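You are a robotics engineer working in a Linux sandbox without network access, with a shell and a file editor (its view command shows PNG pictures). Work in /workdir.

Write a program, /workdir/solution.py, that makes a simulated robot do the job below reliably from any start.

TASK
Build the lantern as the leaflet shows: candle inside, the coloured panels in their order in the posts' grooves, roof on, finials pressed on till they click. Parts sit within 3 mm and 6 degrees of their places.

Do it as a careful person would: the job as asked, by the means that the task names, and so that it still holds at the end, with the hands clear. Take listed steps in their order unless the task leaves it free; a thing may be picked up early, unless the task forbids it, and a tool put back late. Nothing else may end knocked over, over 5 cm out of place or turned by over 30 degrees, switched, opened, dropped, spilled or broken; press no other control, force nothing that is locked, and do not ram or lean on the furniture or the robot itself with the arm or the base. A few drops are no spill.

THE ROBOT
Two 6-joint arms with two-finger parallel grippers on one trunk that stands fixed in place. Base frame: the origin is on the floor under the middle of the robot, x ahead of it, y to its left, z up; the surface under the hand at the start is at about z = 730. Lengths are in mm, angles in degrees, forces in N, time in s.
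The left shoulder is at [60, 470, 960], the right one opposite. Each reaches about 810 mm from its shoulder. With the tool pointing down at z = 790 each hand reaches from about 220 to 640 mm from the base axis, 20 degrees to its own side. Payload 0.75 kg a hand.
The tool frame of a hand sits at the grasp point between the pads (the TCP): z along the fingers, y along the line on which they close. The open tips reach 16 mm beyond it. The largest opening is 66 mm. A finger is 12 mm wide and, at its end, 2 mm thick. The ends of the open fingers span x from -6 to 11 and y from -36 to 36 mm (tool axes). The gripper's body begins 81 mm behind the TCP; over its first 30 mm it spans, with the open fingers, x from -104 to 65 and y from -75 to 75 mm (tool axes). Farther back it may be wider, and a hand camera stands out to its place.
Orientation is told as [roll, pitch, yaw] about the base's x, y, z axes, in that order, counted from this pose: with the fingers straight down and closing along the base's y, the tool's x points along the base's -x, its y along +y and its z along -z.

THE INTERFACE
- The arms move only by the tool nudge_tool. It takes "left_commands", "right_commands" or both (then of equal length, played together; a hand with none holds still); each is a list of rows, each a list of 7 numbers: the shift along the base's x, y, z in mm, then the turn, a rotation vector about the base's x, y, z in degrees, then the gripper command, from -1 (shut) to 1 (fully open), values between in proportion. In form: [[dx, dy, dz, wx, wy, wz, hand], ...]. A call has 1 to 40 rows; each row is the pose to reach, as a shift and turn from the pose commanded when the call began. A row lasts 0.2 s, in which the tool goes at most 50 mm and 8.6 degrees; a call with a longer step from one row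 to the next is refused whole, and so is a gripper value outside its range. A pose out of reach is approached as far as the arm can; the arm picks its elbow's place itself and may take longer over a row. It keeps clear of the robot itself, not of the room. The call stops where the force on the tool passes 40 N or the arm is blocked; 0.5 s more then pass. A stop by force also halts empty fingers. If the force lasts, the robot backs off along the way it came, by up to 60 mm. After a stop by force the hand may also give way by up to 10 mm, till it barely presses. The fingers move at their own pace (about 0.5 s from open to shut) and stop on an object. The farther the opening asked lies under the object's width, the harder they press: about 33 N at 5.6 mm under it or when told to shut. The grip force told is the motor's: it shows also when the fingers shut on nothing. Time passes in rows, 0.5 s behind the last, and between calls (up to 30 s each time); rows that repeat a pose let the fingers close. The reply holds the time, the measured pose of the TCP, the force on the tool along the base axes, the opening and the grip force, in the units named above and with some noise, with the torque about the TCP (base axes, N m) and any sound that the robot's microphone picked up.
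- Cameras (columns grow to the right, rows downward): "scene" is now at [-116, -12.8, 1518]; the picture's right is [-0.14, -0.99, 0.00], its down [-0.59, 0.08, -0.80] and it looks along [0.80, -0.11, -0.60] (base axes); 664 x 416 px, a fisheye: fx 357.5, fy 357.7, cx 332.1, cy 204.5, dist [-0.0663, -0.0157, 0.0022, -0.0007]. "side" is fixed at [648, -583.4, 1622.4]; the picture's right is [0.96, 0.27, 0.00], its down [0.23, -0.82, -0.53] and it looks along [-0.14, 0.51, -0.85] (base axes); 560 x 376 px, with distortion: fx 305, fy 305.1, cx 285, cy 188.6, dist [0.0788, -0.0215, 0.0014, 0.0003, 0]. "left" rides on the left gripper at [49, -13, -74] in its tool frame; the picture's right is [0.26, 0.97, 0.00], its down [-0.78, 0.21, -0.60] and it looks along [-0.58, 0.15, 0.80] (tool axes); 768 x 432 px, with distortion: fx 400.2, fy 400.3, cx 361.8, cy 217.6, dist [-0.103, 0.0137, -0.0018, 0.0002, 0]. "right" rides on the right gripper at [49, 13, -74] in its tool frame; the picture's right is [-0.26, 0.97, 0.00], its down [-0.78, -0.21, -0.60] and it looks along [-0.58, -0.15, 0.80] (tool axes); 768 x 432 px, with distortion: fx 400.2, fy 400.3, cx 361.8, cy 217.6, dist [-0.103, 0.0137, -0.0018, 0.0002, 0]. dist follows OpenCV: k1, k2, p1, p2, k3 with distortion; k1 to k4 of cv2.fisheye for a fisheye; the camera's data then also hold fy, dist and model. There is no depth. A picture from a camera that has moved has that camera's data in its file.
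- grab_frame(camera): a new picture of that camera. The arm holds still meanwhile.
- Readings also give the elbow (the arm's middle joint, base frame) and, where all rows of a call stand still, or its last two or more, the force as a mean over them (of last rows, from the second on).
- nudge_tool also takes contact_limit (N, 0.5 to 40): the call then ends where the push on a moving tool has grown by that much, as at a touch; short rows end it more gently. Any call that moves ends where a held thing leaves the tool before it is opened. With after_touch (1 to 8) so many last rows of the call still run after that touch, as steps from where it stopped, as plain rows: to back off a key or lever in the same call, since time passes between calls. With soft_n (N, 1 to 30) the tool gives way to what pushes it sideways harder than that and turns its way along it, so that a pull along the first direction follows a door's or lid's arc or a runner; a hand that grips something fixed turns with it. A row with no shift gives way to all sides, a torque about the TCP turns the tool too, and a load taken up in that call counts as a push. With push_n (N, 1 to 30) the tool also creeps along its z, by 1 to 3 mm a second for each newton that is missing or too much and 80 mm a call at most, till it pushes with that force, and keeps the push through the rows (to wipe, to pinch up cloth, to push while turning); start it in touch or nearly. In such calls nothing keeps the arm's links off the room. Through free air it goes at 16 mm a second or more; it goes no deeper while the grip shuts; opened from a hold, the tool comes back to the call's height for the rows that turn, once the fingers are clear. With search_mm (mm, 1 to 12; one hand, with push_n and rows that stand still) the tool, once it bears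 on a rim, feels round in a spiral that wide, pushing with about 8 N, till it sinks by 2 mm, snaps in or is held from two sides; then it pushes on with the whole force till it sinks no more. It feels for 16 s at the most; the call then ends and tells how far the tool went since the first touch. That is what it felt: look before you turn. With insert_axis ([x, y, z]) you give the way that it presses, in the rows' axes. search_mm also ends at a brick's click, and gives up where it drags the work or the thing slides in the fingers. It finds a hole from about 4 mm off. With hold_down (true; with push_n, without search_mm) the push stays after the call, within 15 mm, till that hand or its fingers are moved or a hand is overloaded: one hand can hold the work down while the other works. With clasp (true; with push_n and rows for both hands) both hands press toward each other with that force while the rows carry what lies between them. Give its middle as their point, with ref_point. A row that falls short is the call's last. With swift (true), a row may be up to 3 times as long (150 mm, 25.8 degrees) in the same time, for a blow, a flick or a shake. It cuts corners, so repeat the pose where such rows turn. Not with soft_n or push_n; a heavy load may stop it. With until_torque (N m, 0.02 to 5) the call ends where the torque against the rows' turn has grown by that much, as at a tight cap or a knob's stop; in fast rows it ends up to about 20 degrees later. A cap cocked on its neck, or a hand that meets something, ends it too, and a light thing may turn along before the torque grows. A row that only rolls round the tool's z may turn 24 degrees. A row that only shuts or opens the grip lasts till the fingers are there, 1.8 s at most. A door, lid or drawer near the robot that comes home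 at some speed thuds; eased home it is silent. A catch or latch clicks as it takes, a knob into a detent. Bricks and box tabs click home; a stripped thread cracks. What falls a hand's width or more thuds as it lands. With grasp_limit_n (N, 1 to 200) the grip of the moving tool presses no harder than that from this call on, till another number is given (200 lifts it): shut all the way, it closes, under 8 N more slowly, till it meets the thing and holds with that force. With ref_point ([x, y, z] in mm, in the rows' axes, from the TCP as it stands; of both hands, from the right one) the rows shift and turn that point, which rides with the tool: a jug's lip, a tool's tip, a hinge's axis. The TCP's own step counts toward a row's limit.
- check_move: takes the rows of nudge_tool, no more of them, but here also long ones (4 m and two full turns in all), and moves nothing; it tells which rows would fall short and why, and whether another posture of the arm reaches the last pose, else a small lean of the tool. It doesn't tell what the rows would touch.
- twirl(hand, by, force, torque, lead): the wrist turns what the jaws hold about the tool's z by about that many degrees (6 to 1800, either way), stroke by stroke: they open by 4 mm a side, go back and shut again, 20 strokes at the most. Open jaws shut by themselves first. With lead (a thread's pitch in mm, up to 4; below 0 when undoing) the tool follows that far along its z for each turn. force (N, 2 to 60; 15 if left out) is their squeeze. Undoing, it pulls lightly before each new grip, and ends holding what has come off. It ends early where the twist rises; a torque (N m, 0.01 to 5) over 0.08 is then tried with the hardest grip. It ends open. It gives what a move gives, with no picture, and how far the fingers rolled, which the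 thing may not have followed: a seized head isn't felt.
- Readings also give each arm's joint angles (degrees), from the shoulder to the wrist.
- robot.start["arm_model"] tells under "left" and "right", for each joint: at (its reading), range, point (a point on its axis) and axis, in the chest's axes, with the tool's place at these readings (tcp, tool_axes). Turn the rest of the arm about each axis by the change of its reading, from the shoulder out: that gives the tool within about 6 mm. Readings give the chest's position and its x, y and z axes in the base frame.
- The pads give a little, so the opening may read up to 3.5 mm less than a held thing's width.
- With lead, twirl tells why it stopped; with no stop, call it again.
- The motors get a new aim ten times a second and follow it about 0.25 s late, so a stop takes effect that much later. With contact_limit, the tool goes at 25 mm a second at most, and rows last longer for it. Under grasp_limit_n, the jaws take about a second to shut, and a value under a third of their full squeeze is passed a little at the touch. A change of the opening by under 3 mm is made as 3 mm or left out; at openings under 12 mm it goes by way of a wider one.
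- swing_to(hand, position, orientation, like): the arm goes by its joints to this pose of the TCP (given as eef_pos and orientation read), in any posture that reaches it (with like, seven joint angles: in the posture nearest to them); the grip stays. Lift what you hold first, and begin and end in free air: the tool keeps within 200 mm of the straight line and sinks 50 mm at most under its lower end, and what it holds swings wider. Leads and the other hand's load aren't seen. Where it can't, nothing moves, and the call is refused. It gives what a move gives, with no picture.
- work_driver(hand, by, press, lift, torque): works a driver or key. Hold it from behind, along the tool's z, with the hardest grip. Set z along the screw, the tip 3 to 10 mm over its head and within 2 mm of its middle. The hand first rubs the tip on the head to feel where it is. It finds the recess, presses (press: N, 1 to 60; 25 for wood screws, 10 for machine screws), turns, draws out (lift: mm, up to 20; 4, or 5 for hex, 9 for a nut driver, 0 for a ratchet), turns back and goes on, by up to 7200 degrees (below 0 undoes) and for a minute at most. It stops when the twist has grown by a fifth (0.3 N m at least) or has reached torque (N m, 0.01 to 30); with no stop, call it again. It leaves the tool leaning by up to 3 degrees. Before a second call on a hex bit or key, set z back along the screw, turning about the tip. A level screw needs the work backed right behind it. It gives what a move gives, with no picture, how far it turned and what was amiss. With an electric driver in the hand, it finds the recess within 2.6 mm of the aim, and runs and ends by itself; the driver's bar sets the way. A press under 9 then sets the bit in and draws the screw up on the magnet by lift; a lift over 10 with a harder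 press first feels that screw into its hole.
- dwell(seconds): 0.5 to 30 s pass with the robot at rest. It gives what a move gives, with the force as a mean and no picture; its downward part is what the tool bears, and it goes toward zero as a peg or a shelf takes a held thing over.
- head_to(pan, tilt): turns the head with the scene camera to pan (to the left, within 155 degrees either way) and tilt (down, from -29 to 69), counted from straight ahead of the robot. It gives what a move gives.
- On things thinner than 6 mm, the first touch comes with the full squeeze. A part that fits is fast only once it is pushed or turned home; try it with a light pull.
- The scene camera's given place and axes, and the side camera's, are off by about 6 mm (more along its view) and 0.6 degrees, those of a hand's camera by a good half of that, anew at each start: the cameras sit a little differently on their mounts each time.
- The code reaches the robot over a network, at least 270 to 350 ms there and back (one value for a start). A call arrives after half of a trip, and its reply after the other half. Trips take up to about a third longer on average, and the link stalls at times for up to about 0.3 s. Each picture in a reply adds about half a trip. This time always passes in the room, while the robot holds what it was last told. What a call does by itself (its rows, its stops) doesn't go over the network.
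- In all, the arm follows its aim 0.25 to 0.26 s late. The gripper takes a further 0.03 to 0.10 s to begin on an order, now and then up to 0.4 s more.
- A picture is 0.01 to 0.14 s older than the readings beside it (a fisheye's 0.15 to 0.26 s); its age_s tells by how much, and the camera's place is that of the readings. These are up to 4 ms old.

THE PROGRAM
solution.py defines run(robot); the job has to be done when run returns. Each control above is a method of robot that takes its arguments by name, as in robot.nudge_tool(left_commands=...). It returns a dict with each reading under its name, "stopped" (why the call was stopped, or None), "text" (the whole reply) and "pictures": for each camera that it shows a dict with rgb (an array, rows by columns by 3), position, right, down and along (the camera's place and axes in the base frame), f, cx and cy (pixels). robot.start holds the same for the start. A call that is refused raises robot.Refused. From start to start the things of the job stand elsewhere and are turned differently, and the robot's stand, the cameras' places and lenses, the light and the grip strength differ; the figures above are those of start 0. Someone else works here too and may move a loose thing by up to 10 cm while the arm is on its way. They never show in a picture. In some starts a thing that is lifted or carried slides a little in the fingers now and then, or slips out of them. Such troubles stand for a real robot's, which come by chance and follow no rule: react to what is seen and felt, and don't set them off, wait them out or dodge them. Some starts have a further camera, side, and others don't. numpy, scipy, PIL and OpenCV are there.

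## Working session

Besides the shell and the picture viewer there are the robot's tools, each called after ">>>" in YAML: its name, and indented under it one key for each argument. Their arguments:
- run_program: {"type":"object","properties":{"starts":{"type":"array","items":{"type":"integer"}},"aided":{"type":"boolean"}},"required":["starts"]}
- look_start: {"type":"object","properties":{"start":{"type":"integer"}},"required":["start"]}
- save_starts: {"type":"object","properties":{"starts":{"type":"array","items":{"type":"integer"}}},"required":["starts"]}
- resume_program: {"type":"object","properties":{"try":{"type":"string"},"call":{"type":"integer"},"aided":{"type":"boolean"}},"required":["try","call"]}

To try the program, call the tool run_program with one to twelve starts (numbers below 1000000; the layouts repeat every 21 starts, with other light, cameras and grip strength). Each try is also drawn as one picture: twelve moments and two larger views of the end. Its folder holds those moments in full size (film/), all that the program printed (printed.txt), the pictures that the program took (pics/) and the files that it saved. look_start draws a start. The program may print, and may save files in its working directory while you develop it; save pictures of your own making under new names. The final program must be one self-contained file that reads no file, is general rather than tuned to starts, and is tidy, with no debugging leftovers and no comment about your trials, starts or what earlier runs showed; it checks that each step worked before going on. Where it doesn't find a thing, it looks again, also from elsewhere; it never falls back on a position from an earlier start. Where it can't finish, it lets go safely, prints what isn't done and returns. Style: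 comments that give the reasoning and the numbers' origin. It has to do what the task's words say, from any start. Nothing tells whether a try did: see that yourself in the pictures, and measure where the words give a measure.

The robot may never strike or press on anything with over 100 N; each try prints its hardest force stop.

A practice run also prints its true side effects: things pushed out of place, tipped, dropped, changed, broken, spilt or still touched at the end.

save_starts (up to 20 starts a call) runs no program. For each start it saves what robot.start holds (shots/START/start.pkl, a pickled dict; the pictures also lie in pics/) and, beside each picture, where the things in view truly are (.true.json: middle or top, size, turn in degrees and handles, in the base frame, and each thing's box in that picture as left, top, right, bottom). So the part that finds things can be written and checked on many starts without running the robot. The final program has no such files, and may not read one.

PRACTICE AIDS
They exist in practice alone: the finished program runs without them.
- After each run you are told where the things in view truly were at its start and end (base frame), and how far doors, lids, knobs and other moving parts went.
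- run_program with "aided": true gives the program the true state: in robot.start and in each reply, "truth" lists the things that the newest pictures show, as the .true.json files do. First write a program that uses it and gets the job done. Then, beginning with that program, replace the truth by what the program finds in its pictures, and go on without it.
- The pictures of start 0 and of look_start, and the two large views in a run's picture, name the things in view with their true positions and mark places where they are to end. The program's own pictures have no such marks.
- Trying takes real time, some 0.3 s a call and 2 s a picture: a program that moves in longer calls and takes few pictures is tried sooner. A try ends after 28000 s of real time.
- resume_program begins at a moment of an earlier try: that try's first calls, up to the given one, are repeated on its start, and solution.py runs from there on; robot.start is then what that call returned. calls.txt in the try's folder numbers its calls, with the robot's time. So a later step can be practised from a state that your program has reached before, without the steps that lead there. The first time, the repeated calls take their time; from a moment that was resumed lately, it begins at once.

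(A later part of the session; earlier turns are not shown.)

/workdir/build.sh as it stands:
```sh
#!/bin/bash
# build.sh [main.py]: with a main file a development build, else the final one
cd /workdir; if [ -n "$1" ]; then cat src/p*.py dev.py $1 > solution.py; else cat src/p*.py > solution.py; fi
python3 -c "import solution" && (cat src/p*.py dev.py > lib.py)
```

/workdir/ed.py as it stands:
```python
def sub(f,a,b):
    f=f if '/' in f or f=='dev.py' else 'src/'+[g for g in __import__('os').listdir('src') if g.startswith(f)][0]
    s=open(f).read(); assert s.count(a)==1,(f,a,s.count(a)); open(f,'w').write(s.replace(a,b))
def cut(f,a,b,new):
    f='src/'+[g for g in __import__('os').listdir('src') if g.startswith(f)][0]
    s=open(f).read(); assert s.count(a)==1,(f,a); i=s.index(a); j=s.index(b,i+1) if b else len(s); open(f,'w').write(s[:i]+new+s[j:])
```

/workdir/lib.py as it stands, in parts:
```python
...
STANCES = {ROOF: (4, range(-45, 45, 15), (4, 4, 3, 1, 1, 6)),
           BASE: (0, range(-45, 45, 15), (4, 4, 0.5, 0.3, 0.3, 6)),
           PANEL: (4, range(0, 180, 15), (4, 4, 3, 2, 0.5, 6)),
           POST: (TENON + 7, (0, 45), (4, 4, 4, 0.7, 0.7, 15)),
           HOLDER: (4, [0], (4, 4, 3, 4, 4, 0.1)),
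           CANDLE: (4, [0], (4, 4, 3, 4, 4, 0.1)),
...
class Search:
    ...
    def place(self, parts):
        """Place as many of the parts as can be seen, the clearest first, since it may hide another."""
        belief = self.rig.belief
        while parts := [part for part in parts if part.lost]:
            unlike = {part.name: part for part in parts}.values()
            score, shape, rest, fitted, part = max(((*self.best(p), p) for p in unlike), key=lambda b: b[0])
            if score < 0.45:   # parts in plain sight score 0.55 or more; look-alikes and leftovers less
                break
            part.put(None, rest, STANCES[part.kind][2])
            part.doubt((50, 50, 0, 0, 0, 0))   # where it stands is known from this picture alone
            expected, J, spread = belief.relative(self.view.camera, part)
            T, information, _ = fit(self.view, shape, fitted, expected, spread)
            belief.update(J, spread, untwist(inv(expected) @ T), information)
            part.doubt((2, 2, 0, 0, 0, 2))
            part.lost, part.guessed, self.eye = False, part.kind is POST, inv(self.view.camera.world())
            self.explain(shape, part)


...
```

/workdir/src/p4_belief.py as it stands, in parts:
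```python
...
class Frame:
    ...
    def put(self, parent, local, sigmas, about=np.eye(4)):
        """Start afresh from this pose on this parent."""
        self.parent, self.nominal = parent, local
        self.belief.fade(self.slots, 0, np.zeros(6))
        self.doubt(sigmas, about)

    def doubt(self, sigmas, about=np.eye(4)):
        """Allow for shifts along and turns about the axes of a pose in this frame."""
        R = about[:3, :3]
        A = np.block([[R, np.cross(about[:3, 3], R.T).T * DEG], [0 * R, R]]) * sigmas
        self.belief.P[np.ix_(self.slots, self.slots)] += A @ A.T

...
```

>>> run_program:
  starts: [106,109,110,111,112,113]
  aided: true

```text
start 106: the program ran to its end; ended at 1686 s after 943 calls; force stops 0; side effects: none; picture: runs/029_start106/film.png
truly, at the start (base frame, mm): lantern base middle [536.0, -161.0, 741.0], turned -89.0 degrees; candle holder middle [480.0, 155.0, 751.0], turned 150.0 degrees; battery candle middle [351.0, 246.0, 748.0], turned -48.0 degrees; grooved post middle [593.0, 203.0, 812.0], turned -90.0 degrees; red panel middle [553.0, -332.0, 792.0], turned -87.0 degrees; grooved post middle [593.0, 143.0, 812.0], turned 0.0 degrees; yellow panel middle [465.0, -337.0, 792.0], turned -87.0 degrees; grooved post middle [593.0, 83.0, 812.0], turned 0.0 degrees; green panel middle [596.0, -330.0, 792.0], turned -87.0 degrees; grooved post middle [593.0, 23.0, 812.0], turned -90.0 degrees; blue panel middle [509.0, -334.0, 792.0], turned -87.0 degrees; domed roof middle [540.0, -473.0, 766.0], turned -87.0 degrees; brass finial middle [473.0, 73.0, 751.0], turned -90.0 degrees; brass finial middle [473.0, 18.0, 751.0], turned -90.0 degrees; brass finial middle [525.0, 73.0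, 751.0], turned -90.0 degrees; brass finial middle [525.0, 18.0, 751.0], turned -90.0 degrees
truly, at the end (base frame, mm): lantern base middle [319.0, -14.0, 741.0], turned -90.0 degrees; candle holder middle [319.0, -14.0, 753.0], turned 149.0 degrees; battery candle middle [320.0, -15.0, 779.0], turned -64.0 degrees; grooved post middle [269.0, 37.0, 812.0], turned -90.0 degrees; red panel middle [269.0, -13.0, 808.0], turned -90.0 degrees; grooved post middle [369.0, -64.0, 812.0], turned 89.0 degrees; yellow panel middle [319.0, -63.0, 808.0], turned -180.0 degrees; grooved post middle [269.0, -63.0, 813.0], turned 0.0 degrees; green panel middle [369.0, -14.0, 808.0], turned -91.0 degrees; grooved post middle [369.0, 36.0, 813.0], turned 180.0 degrees; blue panel middle [319.0, 37.0, 808.0], turned 179.0 degrees; domed roof middle [320.0, -13.0, 897.0], turned -1.0 degrees; brass finial middle [269.0, 37.0, 891.0], turned -151.0 degrees; brass finial middle [369.0, 36.0, 891.0], turned -47.0 degrees; brass finial middle [269.0, -63.0, 891.0], turned -152.0 degrees; brass finial middle [369.0, -64.0, 891.0], turned -106.0 degrees
Trouble: the finial is not where it was
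The lantern is built.
cpu 214 s, 184 pictures, last: done, press [17, 28, 13, 24]

start 109: the program ran to its end; ended at 1646 s after 906 calls; force stops 0; side effects: none; picture: runs/029_start109/film.png
truly, at the start (base frame, mm): lantern base middle [528.0, -97.0, 741.0], turned -90.0 degrees; candle holder middle [419.0, 180.0, 747.0], turned 72.0 degrees; battery candle middle [503.0, 262.0, 754.0], turned 146.0 degrees; grooved post middle [593.0, 253.0, 812.0], turned -90.0 degrees; red panel middle [572.0, -282.0, 792.0], turned -94.0 degrees; grooved post middle [593.0, 193.0, 812.0], turned 0.0 degrees; yellow panel middle [484.0, -276.0, 792.0], turned -94.0 degrees; grooved post middle [593.0, 133.0, 812.0], turned 0.0 degrees; green panel middle [616.0, -285.0, 792.0], turned -94.0 degrees; grooved post middle [593.0, 73.0, 812.0], turned -90.0 degrees; blue panel middle [528.0, -279.0, 792.0], turned -94.0 degrees; domed roof middle [543.0, -420.0, 766.0], turned -94.0 degrees; brass finial middle [473.0, 123.0, 751.0], turned -90.0 degrees; brass finial middle [473.0, 68.0, 751.0], turned -90.0 degrees; brass finial middle [525.0, 123.0, 751.0], turned -90.0 degrees; brass finial middle [525.0, 68.0, 751.0], turned -90.0 degrees
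truly, at the end (base frame, mm): lantern base middle [320.0, -13.0, 741.0], turned -92.0 degrees; candle holder middle [320.0, -14.0, 753.0], turned 56.0 degrees; battery candle middle [320.0, -15.0, 779.0], turned 40.0 degrees; grooved post middle [272.0, 39.0, 813.0], turned -92.0 degrees; red panel middle [271.0, -12.0, 808.0], turned -91.0 degrees; grooved post middle [369.0, -65.0, 813.0], turned 87.0 degrees; yellow panel middle [320.0, -62.0, 808.0], turned 178.0 degrees; grooved post middle [269.0, -62.0, 812.0], turned -2.0 degrees; green panel middle [371.0, -15.0, 808.0], turned -91.0 degrees; grooved post middle [372.0, 36.0, 812.0], turned 178.0 degrees; blue panel middle [322.0, 38.0, 808.0], turned 178.0 degrees; domed roof middle [321.0, -12.0, 897.0], turned -2.0 degrees; brass finial middle [372.0, 36.0, 891.0], turned -106.0 degrees; brass finial middle [272.0, 39.0, 891.0], turned -122.0 degrees; brass finial middle [269.0, -62.0, 891.0], turned -134.0 degrees; brass finial middle [369.0, -65.0, 891.0], turned -108.0 degrees
The lantern is built.
cpu 208 s, 177 pictures, last: done, press [22, 4, 24, 26]

start 110: the program ran to its end; ended at 1606 s after 878 calls; force stops 0; side effects: none; picture: runs/029_start110/film.png
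truly, at the start (base frame, mm): lantern base middle [552.0, -124.0, 741.0], turned -89.0 degrees; candle holder middle [475.0, 283.0, 751.0], turned 89.0 degrees; battery candle middle [357.0, 205.0, 748.0], turned -119.0 degrees; grooved post middle [593.0, 253.0, 812.0], turned -90.0 degrees; red panel middle [568.0, -283.0, 792.0], turned -90.0 degrees; grooved post middle [593.0, 193.0, 812.0], turned 0.0 degrees; yellow panel middle [480.0, -282.0, 792.0], turned -90.0 degrees; grooved post middle [593.0, 133.0, 812.0], turned 0.0 degrees; green panel middle [612.0, -283.0, 792.0], turned -90.0 degrees; grooved post middle [593.0, 73.0, 812.0], turned -90.0 degrees; blue panel middle [524.0, -283.0, 792.0], turned -90.0 degrees; domed roof middle [548.0, -423.0, 766.0], turned -90.0 degrees; brass finial middle [473.0, 123.0, 751.0], turned -90.0 degrees; brass finial middle [473.0, 68.0, 751.0], turned -90.0 degrees; brass finial middle [525.0, 123.0, 751.0], turned -90.0 degrees; brass finial middle [525.0, 68.0, 751.0], turned -90.0 degrees
truly, at the end (base frame, mm): lantern base middle [316.0, -15.0, 741.0], turned -90.0 degrees; candle holder middle [317.0, -16.0, 753.0], turned 74.0 degrees; battery candle middle [318.0, -17.0, 779.0], turned -159.0 degrees; grooved post middle [265.0, 35.0, 813.0], turned -89.0 degrees; red panel middle [266.0, -16.0, 808.0], turned -89.0 degrees; grooved post middle [367.0, -65.0, 813.0], turned 90.0 degrees; yellow panel middle [317.0, -64.0, 808.0], turned -179.0 degrees; grooved post middle [266.0, -65.0, 812.0], turned 0.0 degrees; green panel middle [367.0, -14.0, 808.0], turned -90.0 degrees; grooved post middle [366.0, 36.0, 812.0], turned -180.0 degrees; blue panel middle [316.0, 36.0, 808.0], turned 1.0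 degrees; domed roof middle [317.0, -14.0, 897.0], turned 0.0 degrees; brass finial middle [366.0, 36.0, 891.0], turned -138.0 degrees; brass finial middle [265.0, 36.0, 891.0], turned -118.0 degrees; brass finial middle [266.0, -65.0, 891.0], turned -106.0 degrees; brass finial middle [367.0, -65.0, 891.0], turned -108.0 degrees
Trouble: the candle is not where it was
Trouble: the yellow panel is not where it was
The lantern is built.
cpu 207 s, 181 pictures, last: done, press [13, 28, 28]

start 111: the program ran to its end; ended at 1642 s after 905 calls; force stops 0; side effects: none; picture: runs/029_start111/film.png
truly, at the start (base frame, mm): lantern base middle [559.0, -82.0, 741.0], turned -86.0 degrees; candle holder middle [419.0, 198.0, 747.0], turned -56.0 degrees; battery candle middle [288.0, 233.0, 748.0], turned 146.0 degrees; grooved post middle [593.0, 253.0, 812.0], turned -90.0 degrees; red panel middle [558.0, -277.0, 792.0], turned -90.0 degrees; grooved post middle [593.0, 193.0, 812.0], turned 0.0 degrees; yellow panel middle [470.0, -277.0, 792.0], turned -90.0 degrees; grooved post middle [593.0, 133.0, 812.0], turned 0.0 degrees; green panel middle [602.0, -277.0, 792.0], turned -90.0 degrees; grooved post middle [593.0, 73.0, 812.0], turned -90.0 degrees; blue panel middle [514.0, -277.0, 792.0], turned -90.0 degrees; domed roof middle [538.0, -417.0, 766.0], turned -90.0 degrees; brass finial middle [473.0, 123.0, 751.0], turned -90.0 degrees; brass finial middle [473.0, 68.0, 751.0], turned -90.0 degrees; brass finial middle [525.0, 123.0, 751.0], turned -90.0 degrees; brass finial middle [525.0, 68.0, 751.0], turned -90.0 degrees
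truly, at the end (base frame, mm): lantern base middle [309.0, -11.0, 741.0], turned -89.0 degrees; candle holder middle [310.0, -11.0, 753.0], turned -84.0 degrees; battery candle middle [310.0, -11.0, 779.0], turned 133.0 degrees; grooved post middle [258.0, 38.0, 812.0], turned -92.0 degrees; red panel middle [259.0, -12.0, 808.0], turned -88.0 degrees; grooved post middle [360.0, -60.0, 812.0], turned 91.0 degrees; yellow panel middle [310.0, -61.0, 808.0], turned -179.0 degrees; grooved post middle [260.0, -62.0, 812.0], turned 1.0 degrees; green panel middle [359.0, -10.0, 808.0], turned -89.0 degrees; grooved post middle [358.0, 40.0, 812.0], turned 179.0 degrees; blue panel middle [308.0, 39.0, 808.0], turned -179.0 degrees; domed roof middle [309.0, -11.0, 897.0], turned 2.0 degrees; brass finial middle [258.0, 38.0, 891.0], turned -103.0 degrees; brass finial middle [358.0, 40.0, 891.0], turned -87.0 degrees; brass finial middle [260.0, -62.0, 891.0], turned -132.0 degrees; brass finial middle [360.0, -60.0, 891.0], turned -90.0 degrees
The lantern is built.
cpu 215 s, 181 pictures, last: done, press [22, 15, 30, 18]

start 112: the program ran to its end; ended at 1767 s after 958 calls; force stops 0; side effects: none; picture: runs/029_start112/film.png
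truly, at the start (base frame, mm): lantern base middle [554.0, -115.0, 741.0], turned -83.0 degrees; candle holder middle [484.0, 352.0, 745.0], turned -100.0 degrees; battery candle middle [382.0, 223.0, 748.0], turned 177.0 degrees; grooved post middle [593.0, 253.0, 812.0], turned -90.0 degrees; red panel middle [566.0, -281.0, 792.0], turned -89.0 degrees; grooved post middle [593.0, 193.0, 812.0], turned 0.0 degrees; yellow panel middle [478.0, -283.0, 792.0], turned -89.0 degrees; grooved post middle [593.0, 133.0, 812.0], turned 0.0 degrees; green panel middle [610.0, -281.0, 792.0], turned -89.0 degrees; grooved post middle [593.0, 73.0, 812.0], turned -90.0 degrees; blue panel middle [522.0, -282.0, 792.0], turned -89.0 degrees; domed roof middle [548.0, -422.0, 766.0], turned -89.0 degrees; brass finial middle [473.0, 123.0, 751.0], turned -90.0 degrees; brass finial middle [473.0, 68.0, 751.0], turned -90.0 degrees; brass finial middle [525.0, 123.0, 751.0], turned -90.0 degrees; brass finial middle [525.0, 68.0, 751.0], turned -90.0 degrees
truly, at the end (base frame, mm): lantern base middle [311.0, -6.0, 741.0], turned -90.0 degrees; candle holder middle [311.0, -5.0, 753.0], turned -126.0 degrees; battery candle middle [311.0, -4.0, 779.0], turned 163.0 degrees; grooved post middle [261.0, 44.0, 813.0], turned -89.0 degrees; red panel middle [261.0, -5.0, 808.0], turned -89.0 degrees; grooved post middle [361.0, -55.0, 813.0], turned 89.0 degrees; yellow panel middle [311.0, -56.0, 808.0], turned -180.0 degrees; grooved post middle [261.0, -56.0, 812.0], turned -3.0 degrees; green panel middle [362.0, -5.0, 808.0], turned -90.0 degrees; grooved post middle [361.0, 45.0, 812.0], turned 179.0 degrees; blue panel middle [311.0, 45.0, 808.0], turned -180.0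 degrees; domed roof middle [311.0, -6.0, 897.0], turned 0.0 degrees; brass finial middle [261.0, 44.0, 891.0], turned -138.0 degrees; brass finial middle [361.0, 45.0, 891.0], turned -30.0 degrees; brass finial middle [261.0, -56.0, 891.0], turned -133.0 degrees; brass finial middle [361.0, -55.0, 891.0], turned -103.0 degrees
Trouble: the holder is not where it was
The lantern is built.
cpu 217 s, 194 pictures, last: done, press [24, 28, 7, 14]

start 113: the program ran to its end; ended at 1563 s after 874 calls; force stops 0; side effects: none; picture: runs/029_start113/film.png
truly, at the start (base frame, mm): lantern base middle [532.0, -114.0, 741.0], turned -92.0 degrees; candle holder middle [491.0, 235.0, 751.0], turned 19.0 degrees; battery candle middle [380.0, 241.0, 748.0], turned -60.0 degrees; grooved post middle [593.0, 253.0, 812.0], turned -90.0 degrees; red panel middle [543.0, -278.0, 792.0], turned -90.0 degrees; grooved post middle [593.0, 193.0, 812.0], turned 0.0 degrees; yellow panel middle [455.0, -279.0, 792.0], turned -90.0 degrees; grooved post middle [593.0, 133.0, 812.0], turned 0.0 degrees; green panel middle [587.0, -278.0, 792.0], turned -90.0 degrees; grooved post middle [593.0, 73.0, 812.0], turned -90.0 degrees; blue panel middle [499.0, -279.0, 792.0], turned -90.0 degrees; domed roof middle [524.0, -418.0, 766.0], turned -90.0 degrees; brass finial middle [473.0, 123.0, 751.0], turned -90.0 degrees; brass finial middle [473.0, 68.0, 751.0], turned -90.0 degrees; brass finial middle [525.0, 123.0, 751.0], turned -90.0 degrees; brass finial middle [525.0, 68.0, 751.0], turned -90.0 degrees
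truly, at the end (base frame, mm): lantern base middle [323.0, -11.0, 741.0], turned -93.0 degrees; candle holder middle [324.0, -12.0, 753.0], turned 32.0 degrees; battery candle middle [324.0, -12.0, 779.0], turned -63.0 degrees; grooved post middle [276.0, 41.0, 812.0], turned -92.0 degrees; red panel middle [274.0, -8.0, 808.0], turned -92.0 degrees; grooved post middle [371.0, -64.0, 812.0], turned 85.0 degrees; yellow panel middle [321.0, -61.0, 808.0], turned 178.0 degrees; grooved post middle [271.0, -59.0, 812.0], turned -6.0 degrees; green panel middle [374.0, -13.0, 808.0], turned -92.0 degrees; grooved post middle [376.0, 37.0, 812.0], turned 177.0 degrees; blue panel middle [326.0, 39.0, 808.0], turned -3.0 degrees; domed roof middle [324.0, -12.0, 897.0], turned -3.0 degrees; brass finial middle [276.0, 41.0, 891.0], turned -138.0 degrees; brass finial middle [271.0, -59.0, 891.0], turned -36.0 degrees; brass finial middle [376.0, 37.0, 891.0], turned -76.0 degrees; brass finial middle [371.0, -64.0, 891.0], turned -108.0 degrees
The lantern is built.
cpu 200 s, 169 pictures, last: done, press [24, 27, 30, 21]
```

```bash
cd /workdir && ls runs/029_start110 | head -20; for s in 106 110 112; do grep -h -B3 -A3 'Trouble' runs/029_start$s/dev.txt | cut -c1-150; echo; done; grep -h GROOVES runs/029*/dev.txt | awk '{print $(NF-4), $(NF-2)}' | tr '\n' ';'
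```

```text
calls.txt
dev.txt
film
film.png
log.pkl
pics
printed.txt
solution.py
   pic 145 finial: True found 1.00 surprise 0.7 n 36 move [-0.4  0.   0.9  0.2 -0.4 -0. ] 
   pic 146 finial: False found 0.00 surprise 0.0 n 86 move [ 0. -0.  0. -0. -0.  0.] 
  grip 38.9 0.0 call 717
>> Trouble: the finial is not where it was (call 717)
== call 717 t 1307: take finial
  SEARCH pic 147 finial [563. 162. 734.] err [ 2.  0. -1.] yaw 0 true -94.0 tilt 0 [0.93]
  plan finial [563. 162. 734.] -> [266. -62. 876.] left lean 10 pads [ 0.  0. 13.] yaws -30 -91 13.9s

   pic 17 candle: True found 0.90 surprise 1.9 n 125 move [ 3.1 -1.9 -5.2 -0.9  1.8 -0. ] 
   pic 18 candle: False found 0.00 surprise 0.4 n 124 move [ 0.7 -0.3  0.  -0.  -0.  -0. ] 
  grip 59.6 0.1 call 86
>> Trouble: the candle is not where it was (call 86)
== call 86 t 169: take candle
  SEARCH pic 19 candle [367. 287. 734.] err [ 1. -2.  4.] yaw -0 true -115.0 tilt 0 [1.0]
  plan candle [367. 287. 734.] -> [320. -16. 761.] left lean 0 pads [ 0.  0. 17.] yaws -30 -75 1.5s
--
== call 453 t 844: take yellow panel
  plan yellow panel [ 492. -287.  729.] -> [319. -66. 752.] right lean 0 pads [ 0.  0. 97.] yaws 90 0 0.0s
   pic 99 yellow panel: False found 0.74 surprise 6.0 n 375 move [ 4.6  3.8  6.9  0.1 -0.3 -0.2] 
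>> Trouble: the yellow panel is not where it was (call 456)
== call 456 t 849: take yellow panel
  SEARCH pic 100 yellow panel [ 492. -287.  733.] err [11. -5. -3.] yaw 78 true -90.0 tilt 2 [0.86]
  plan yellow panel [ 492. -287.  733.] -> [319. -66. 752.] right lean 0 pads [ 0.  0. 97.] yaws 78 0 0.0s

   pic 8 holder: True found 0.89 surprise 2.3 n 193 move [ 4.6 10.4 -4.2 -0.   0.7 -0.1] 
   pic 9 holder: False found 0.00 surprise 0.3 n 178 move [ 0.6 -0.   0.1  0.  -0.  -0. ] 
  grip 66.0 0.1 call 48
>> Trouble: the holder is not where it was (call 48)
== call 48 t 105: take holder
  SEARCH pic 10 holder [564. 343. 734.] err [-9. -6.  4.] yaw 0 true -96.0 tilt 0 [0.85]
  plan holder [564. 343. 734.] -> [307. -11. 738.] left lean 0 pads [ 0.  0. 26.] yaws -30 -60 1.2s

-1 0.0;-91 -90.0;-1 0.0;-91 -90.0;-0 0.0;-90 -90.0;0 0.0;-90 -90.0;-91 -90.0;-0 0.0;-0 0.0;-90 -90.0;1 0.0;-90 -90.0;0 0.0;-90 -90.0;-90 -90.0;-0 0.0;-89 -90.0;-0 0.0;-90 -90.0;0 0.0;0 0.0;-91 -90.0;
```

View /workdir/runs/029_start113/film.png

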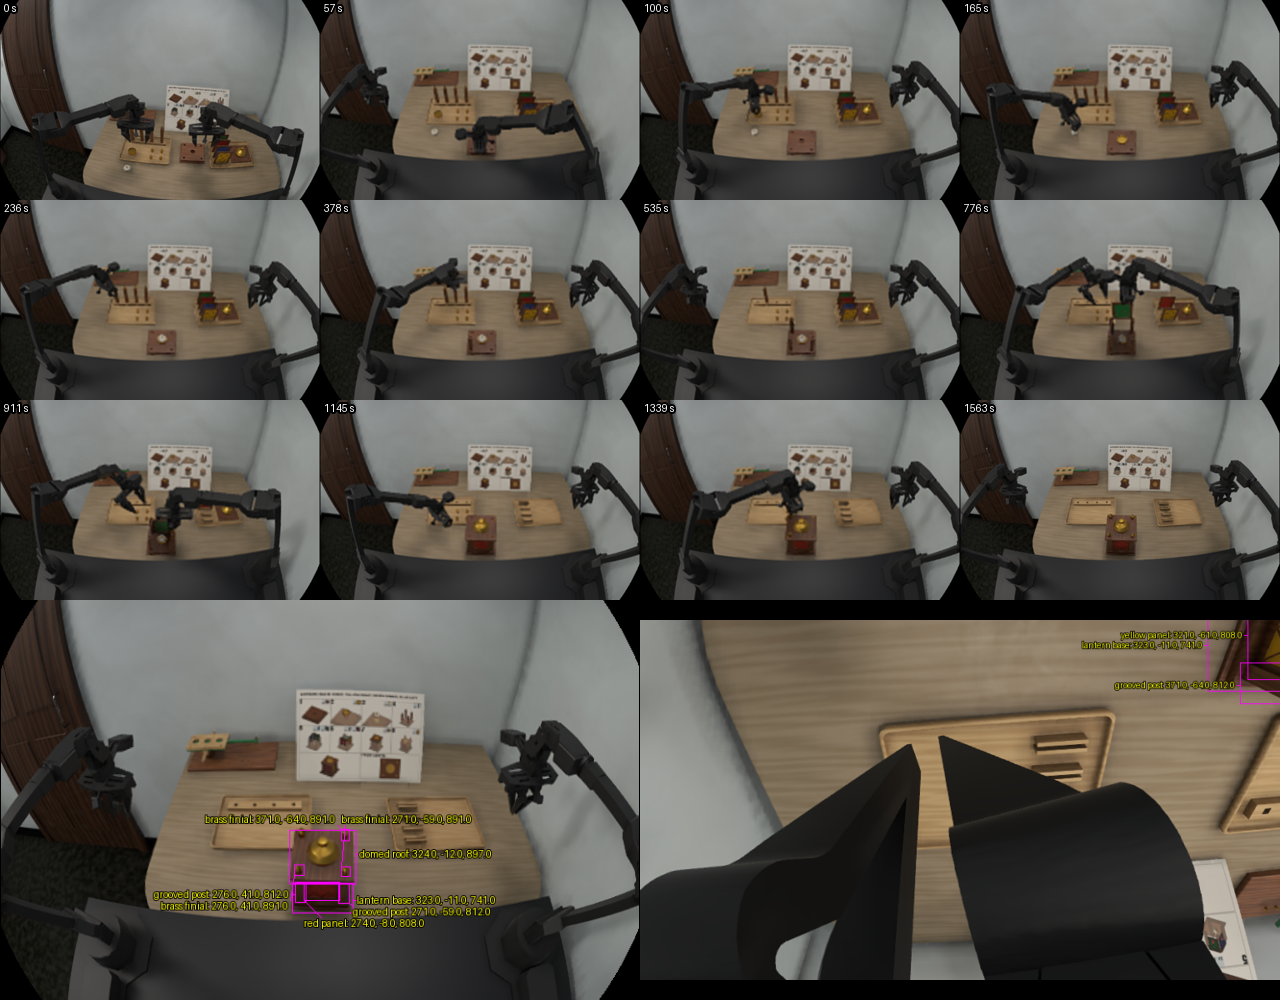

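```bash
cd /workdir && python3 - <<'E'
from ed import *
sub('p7','''            part.put(None, rest, STANCES[part.kind][2])
''','''            doubts = STANCES[part.kind][2]
            part.put(None, rest, doubts)
''')
sub('p7','''            part.doubt((2, 2, 0, 0, 0, 2))
''','''            part.doubt(doubts)   # from afar, the fit may have taken the wrong one of two close edges
''')
E
./build.sh x0.py; cp -r src bak/src_029
```

```text
(no output)
```

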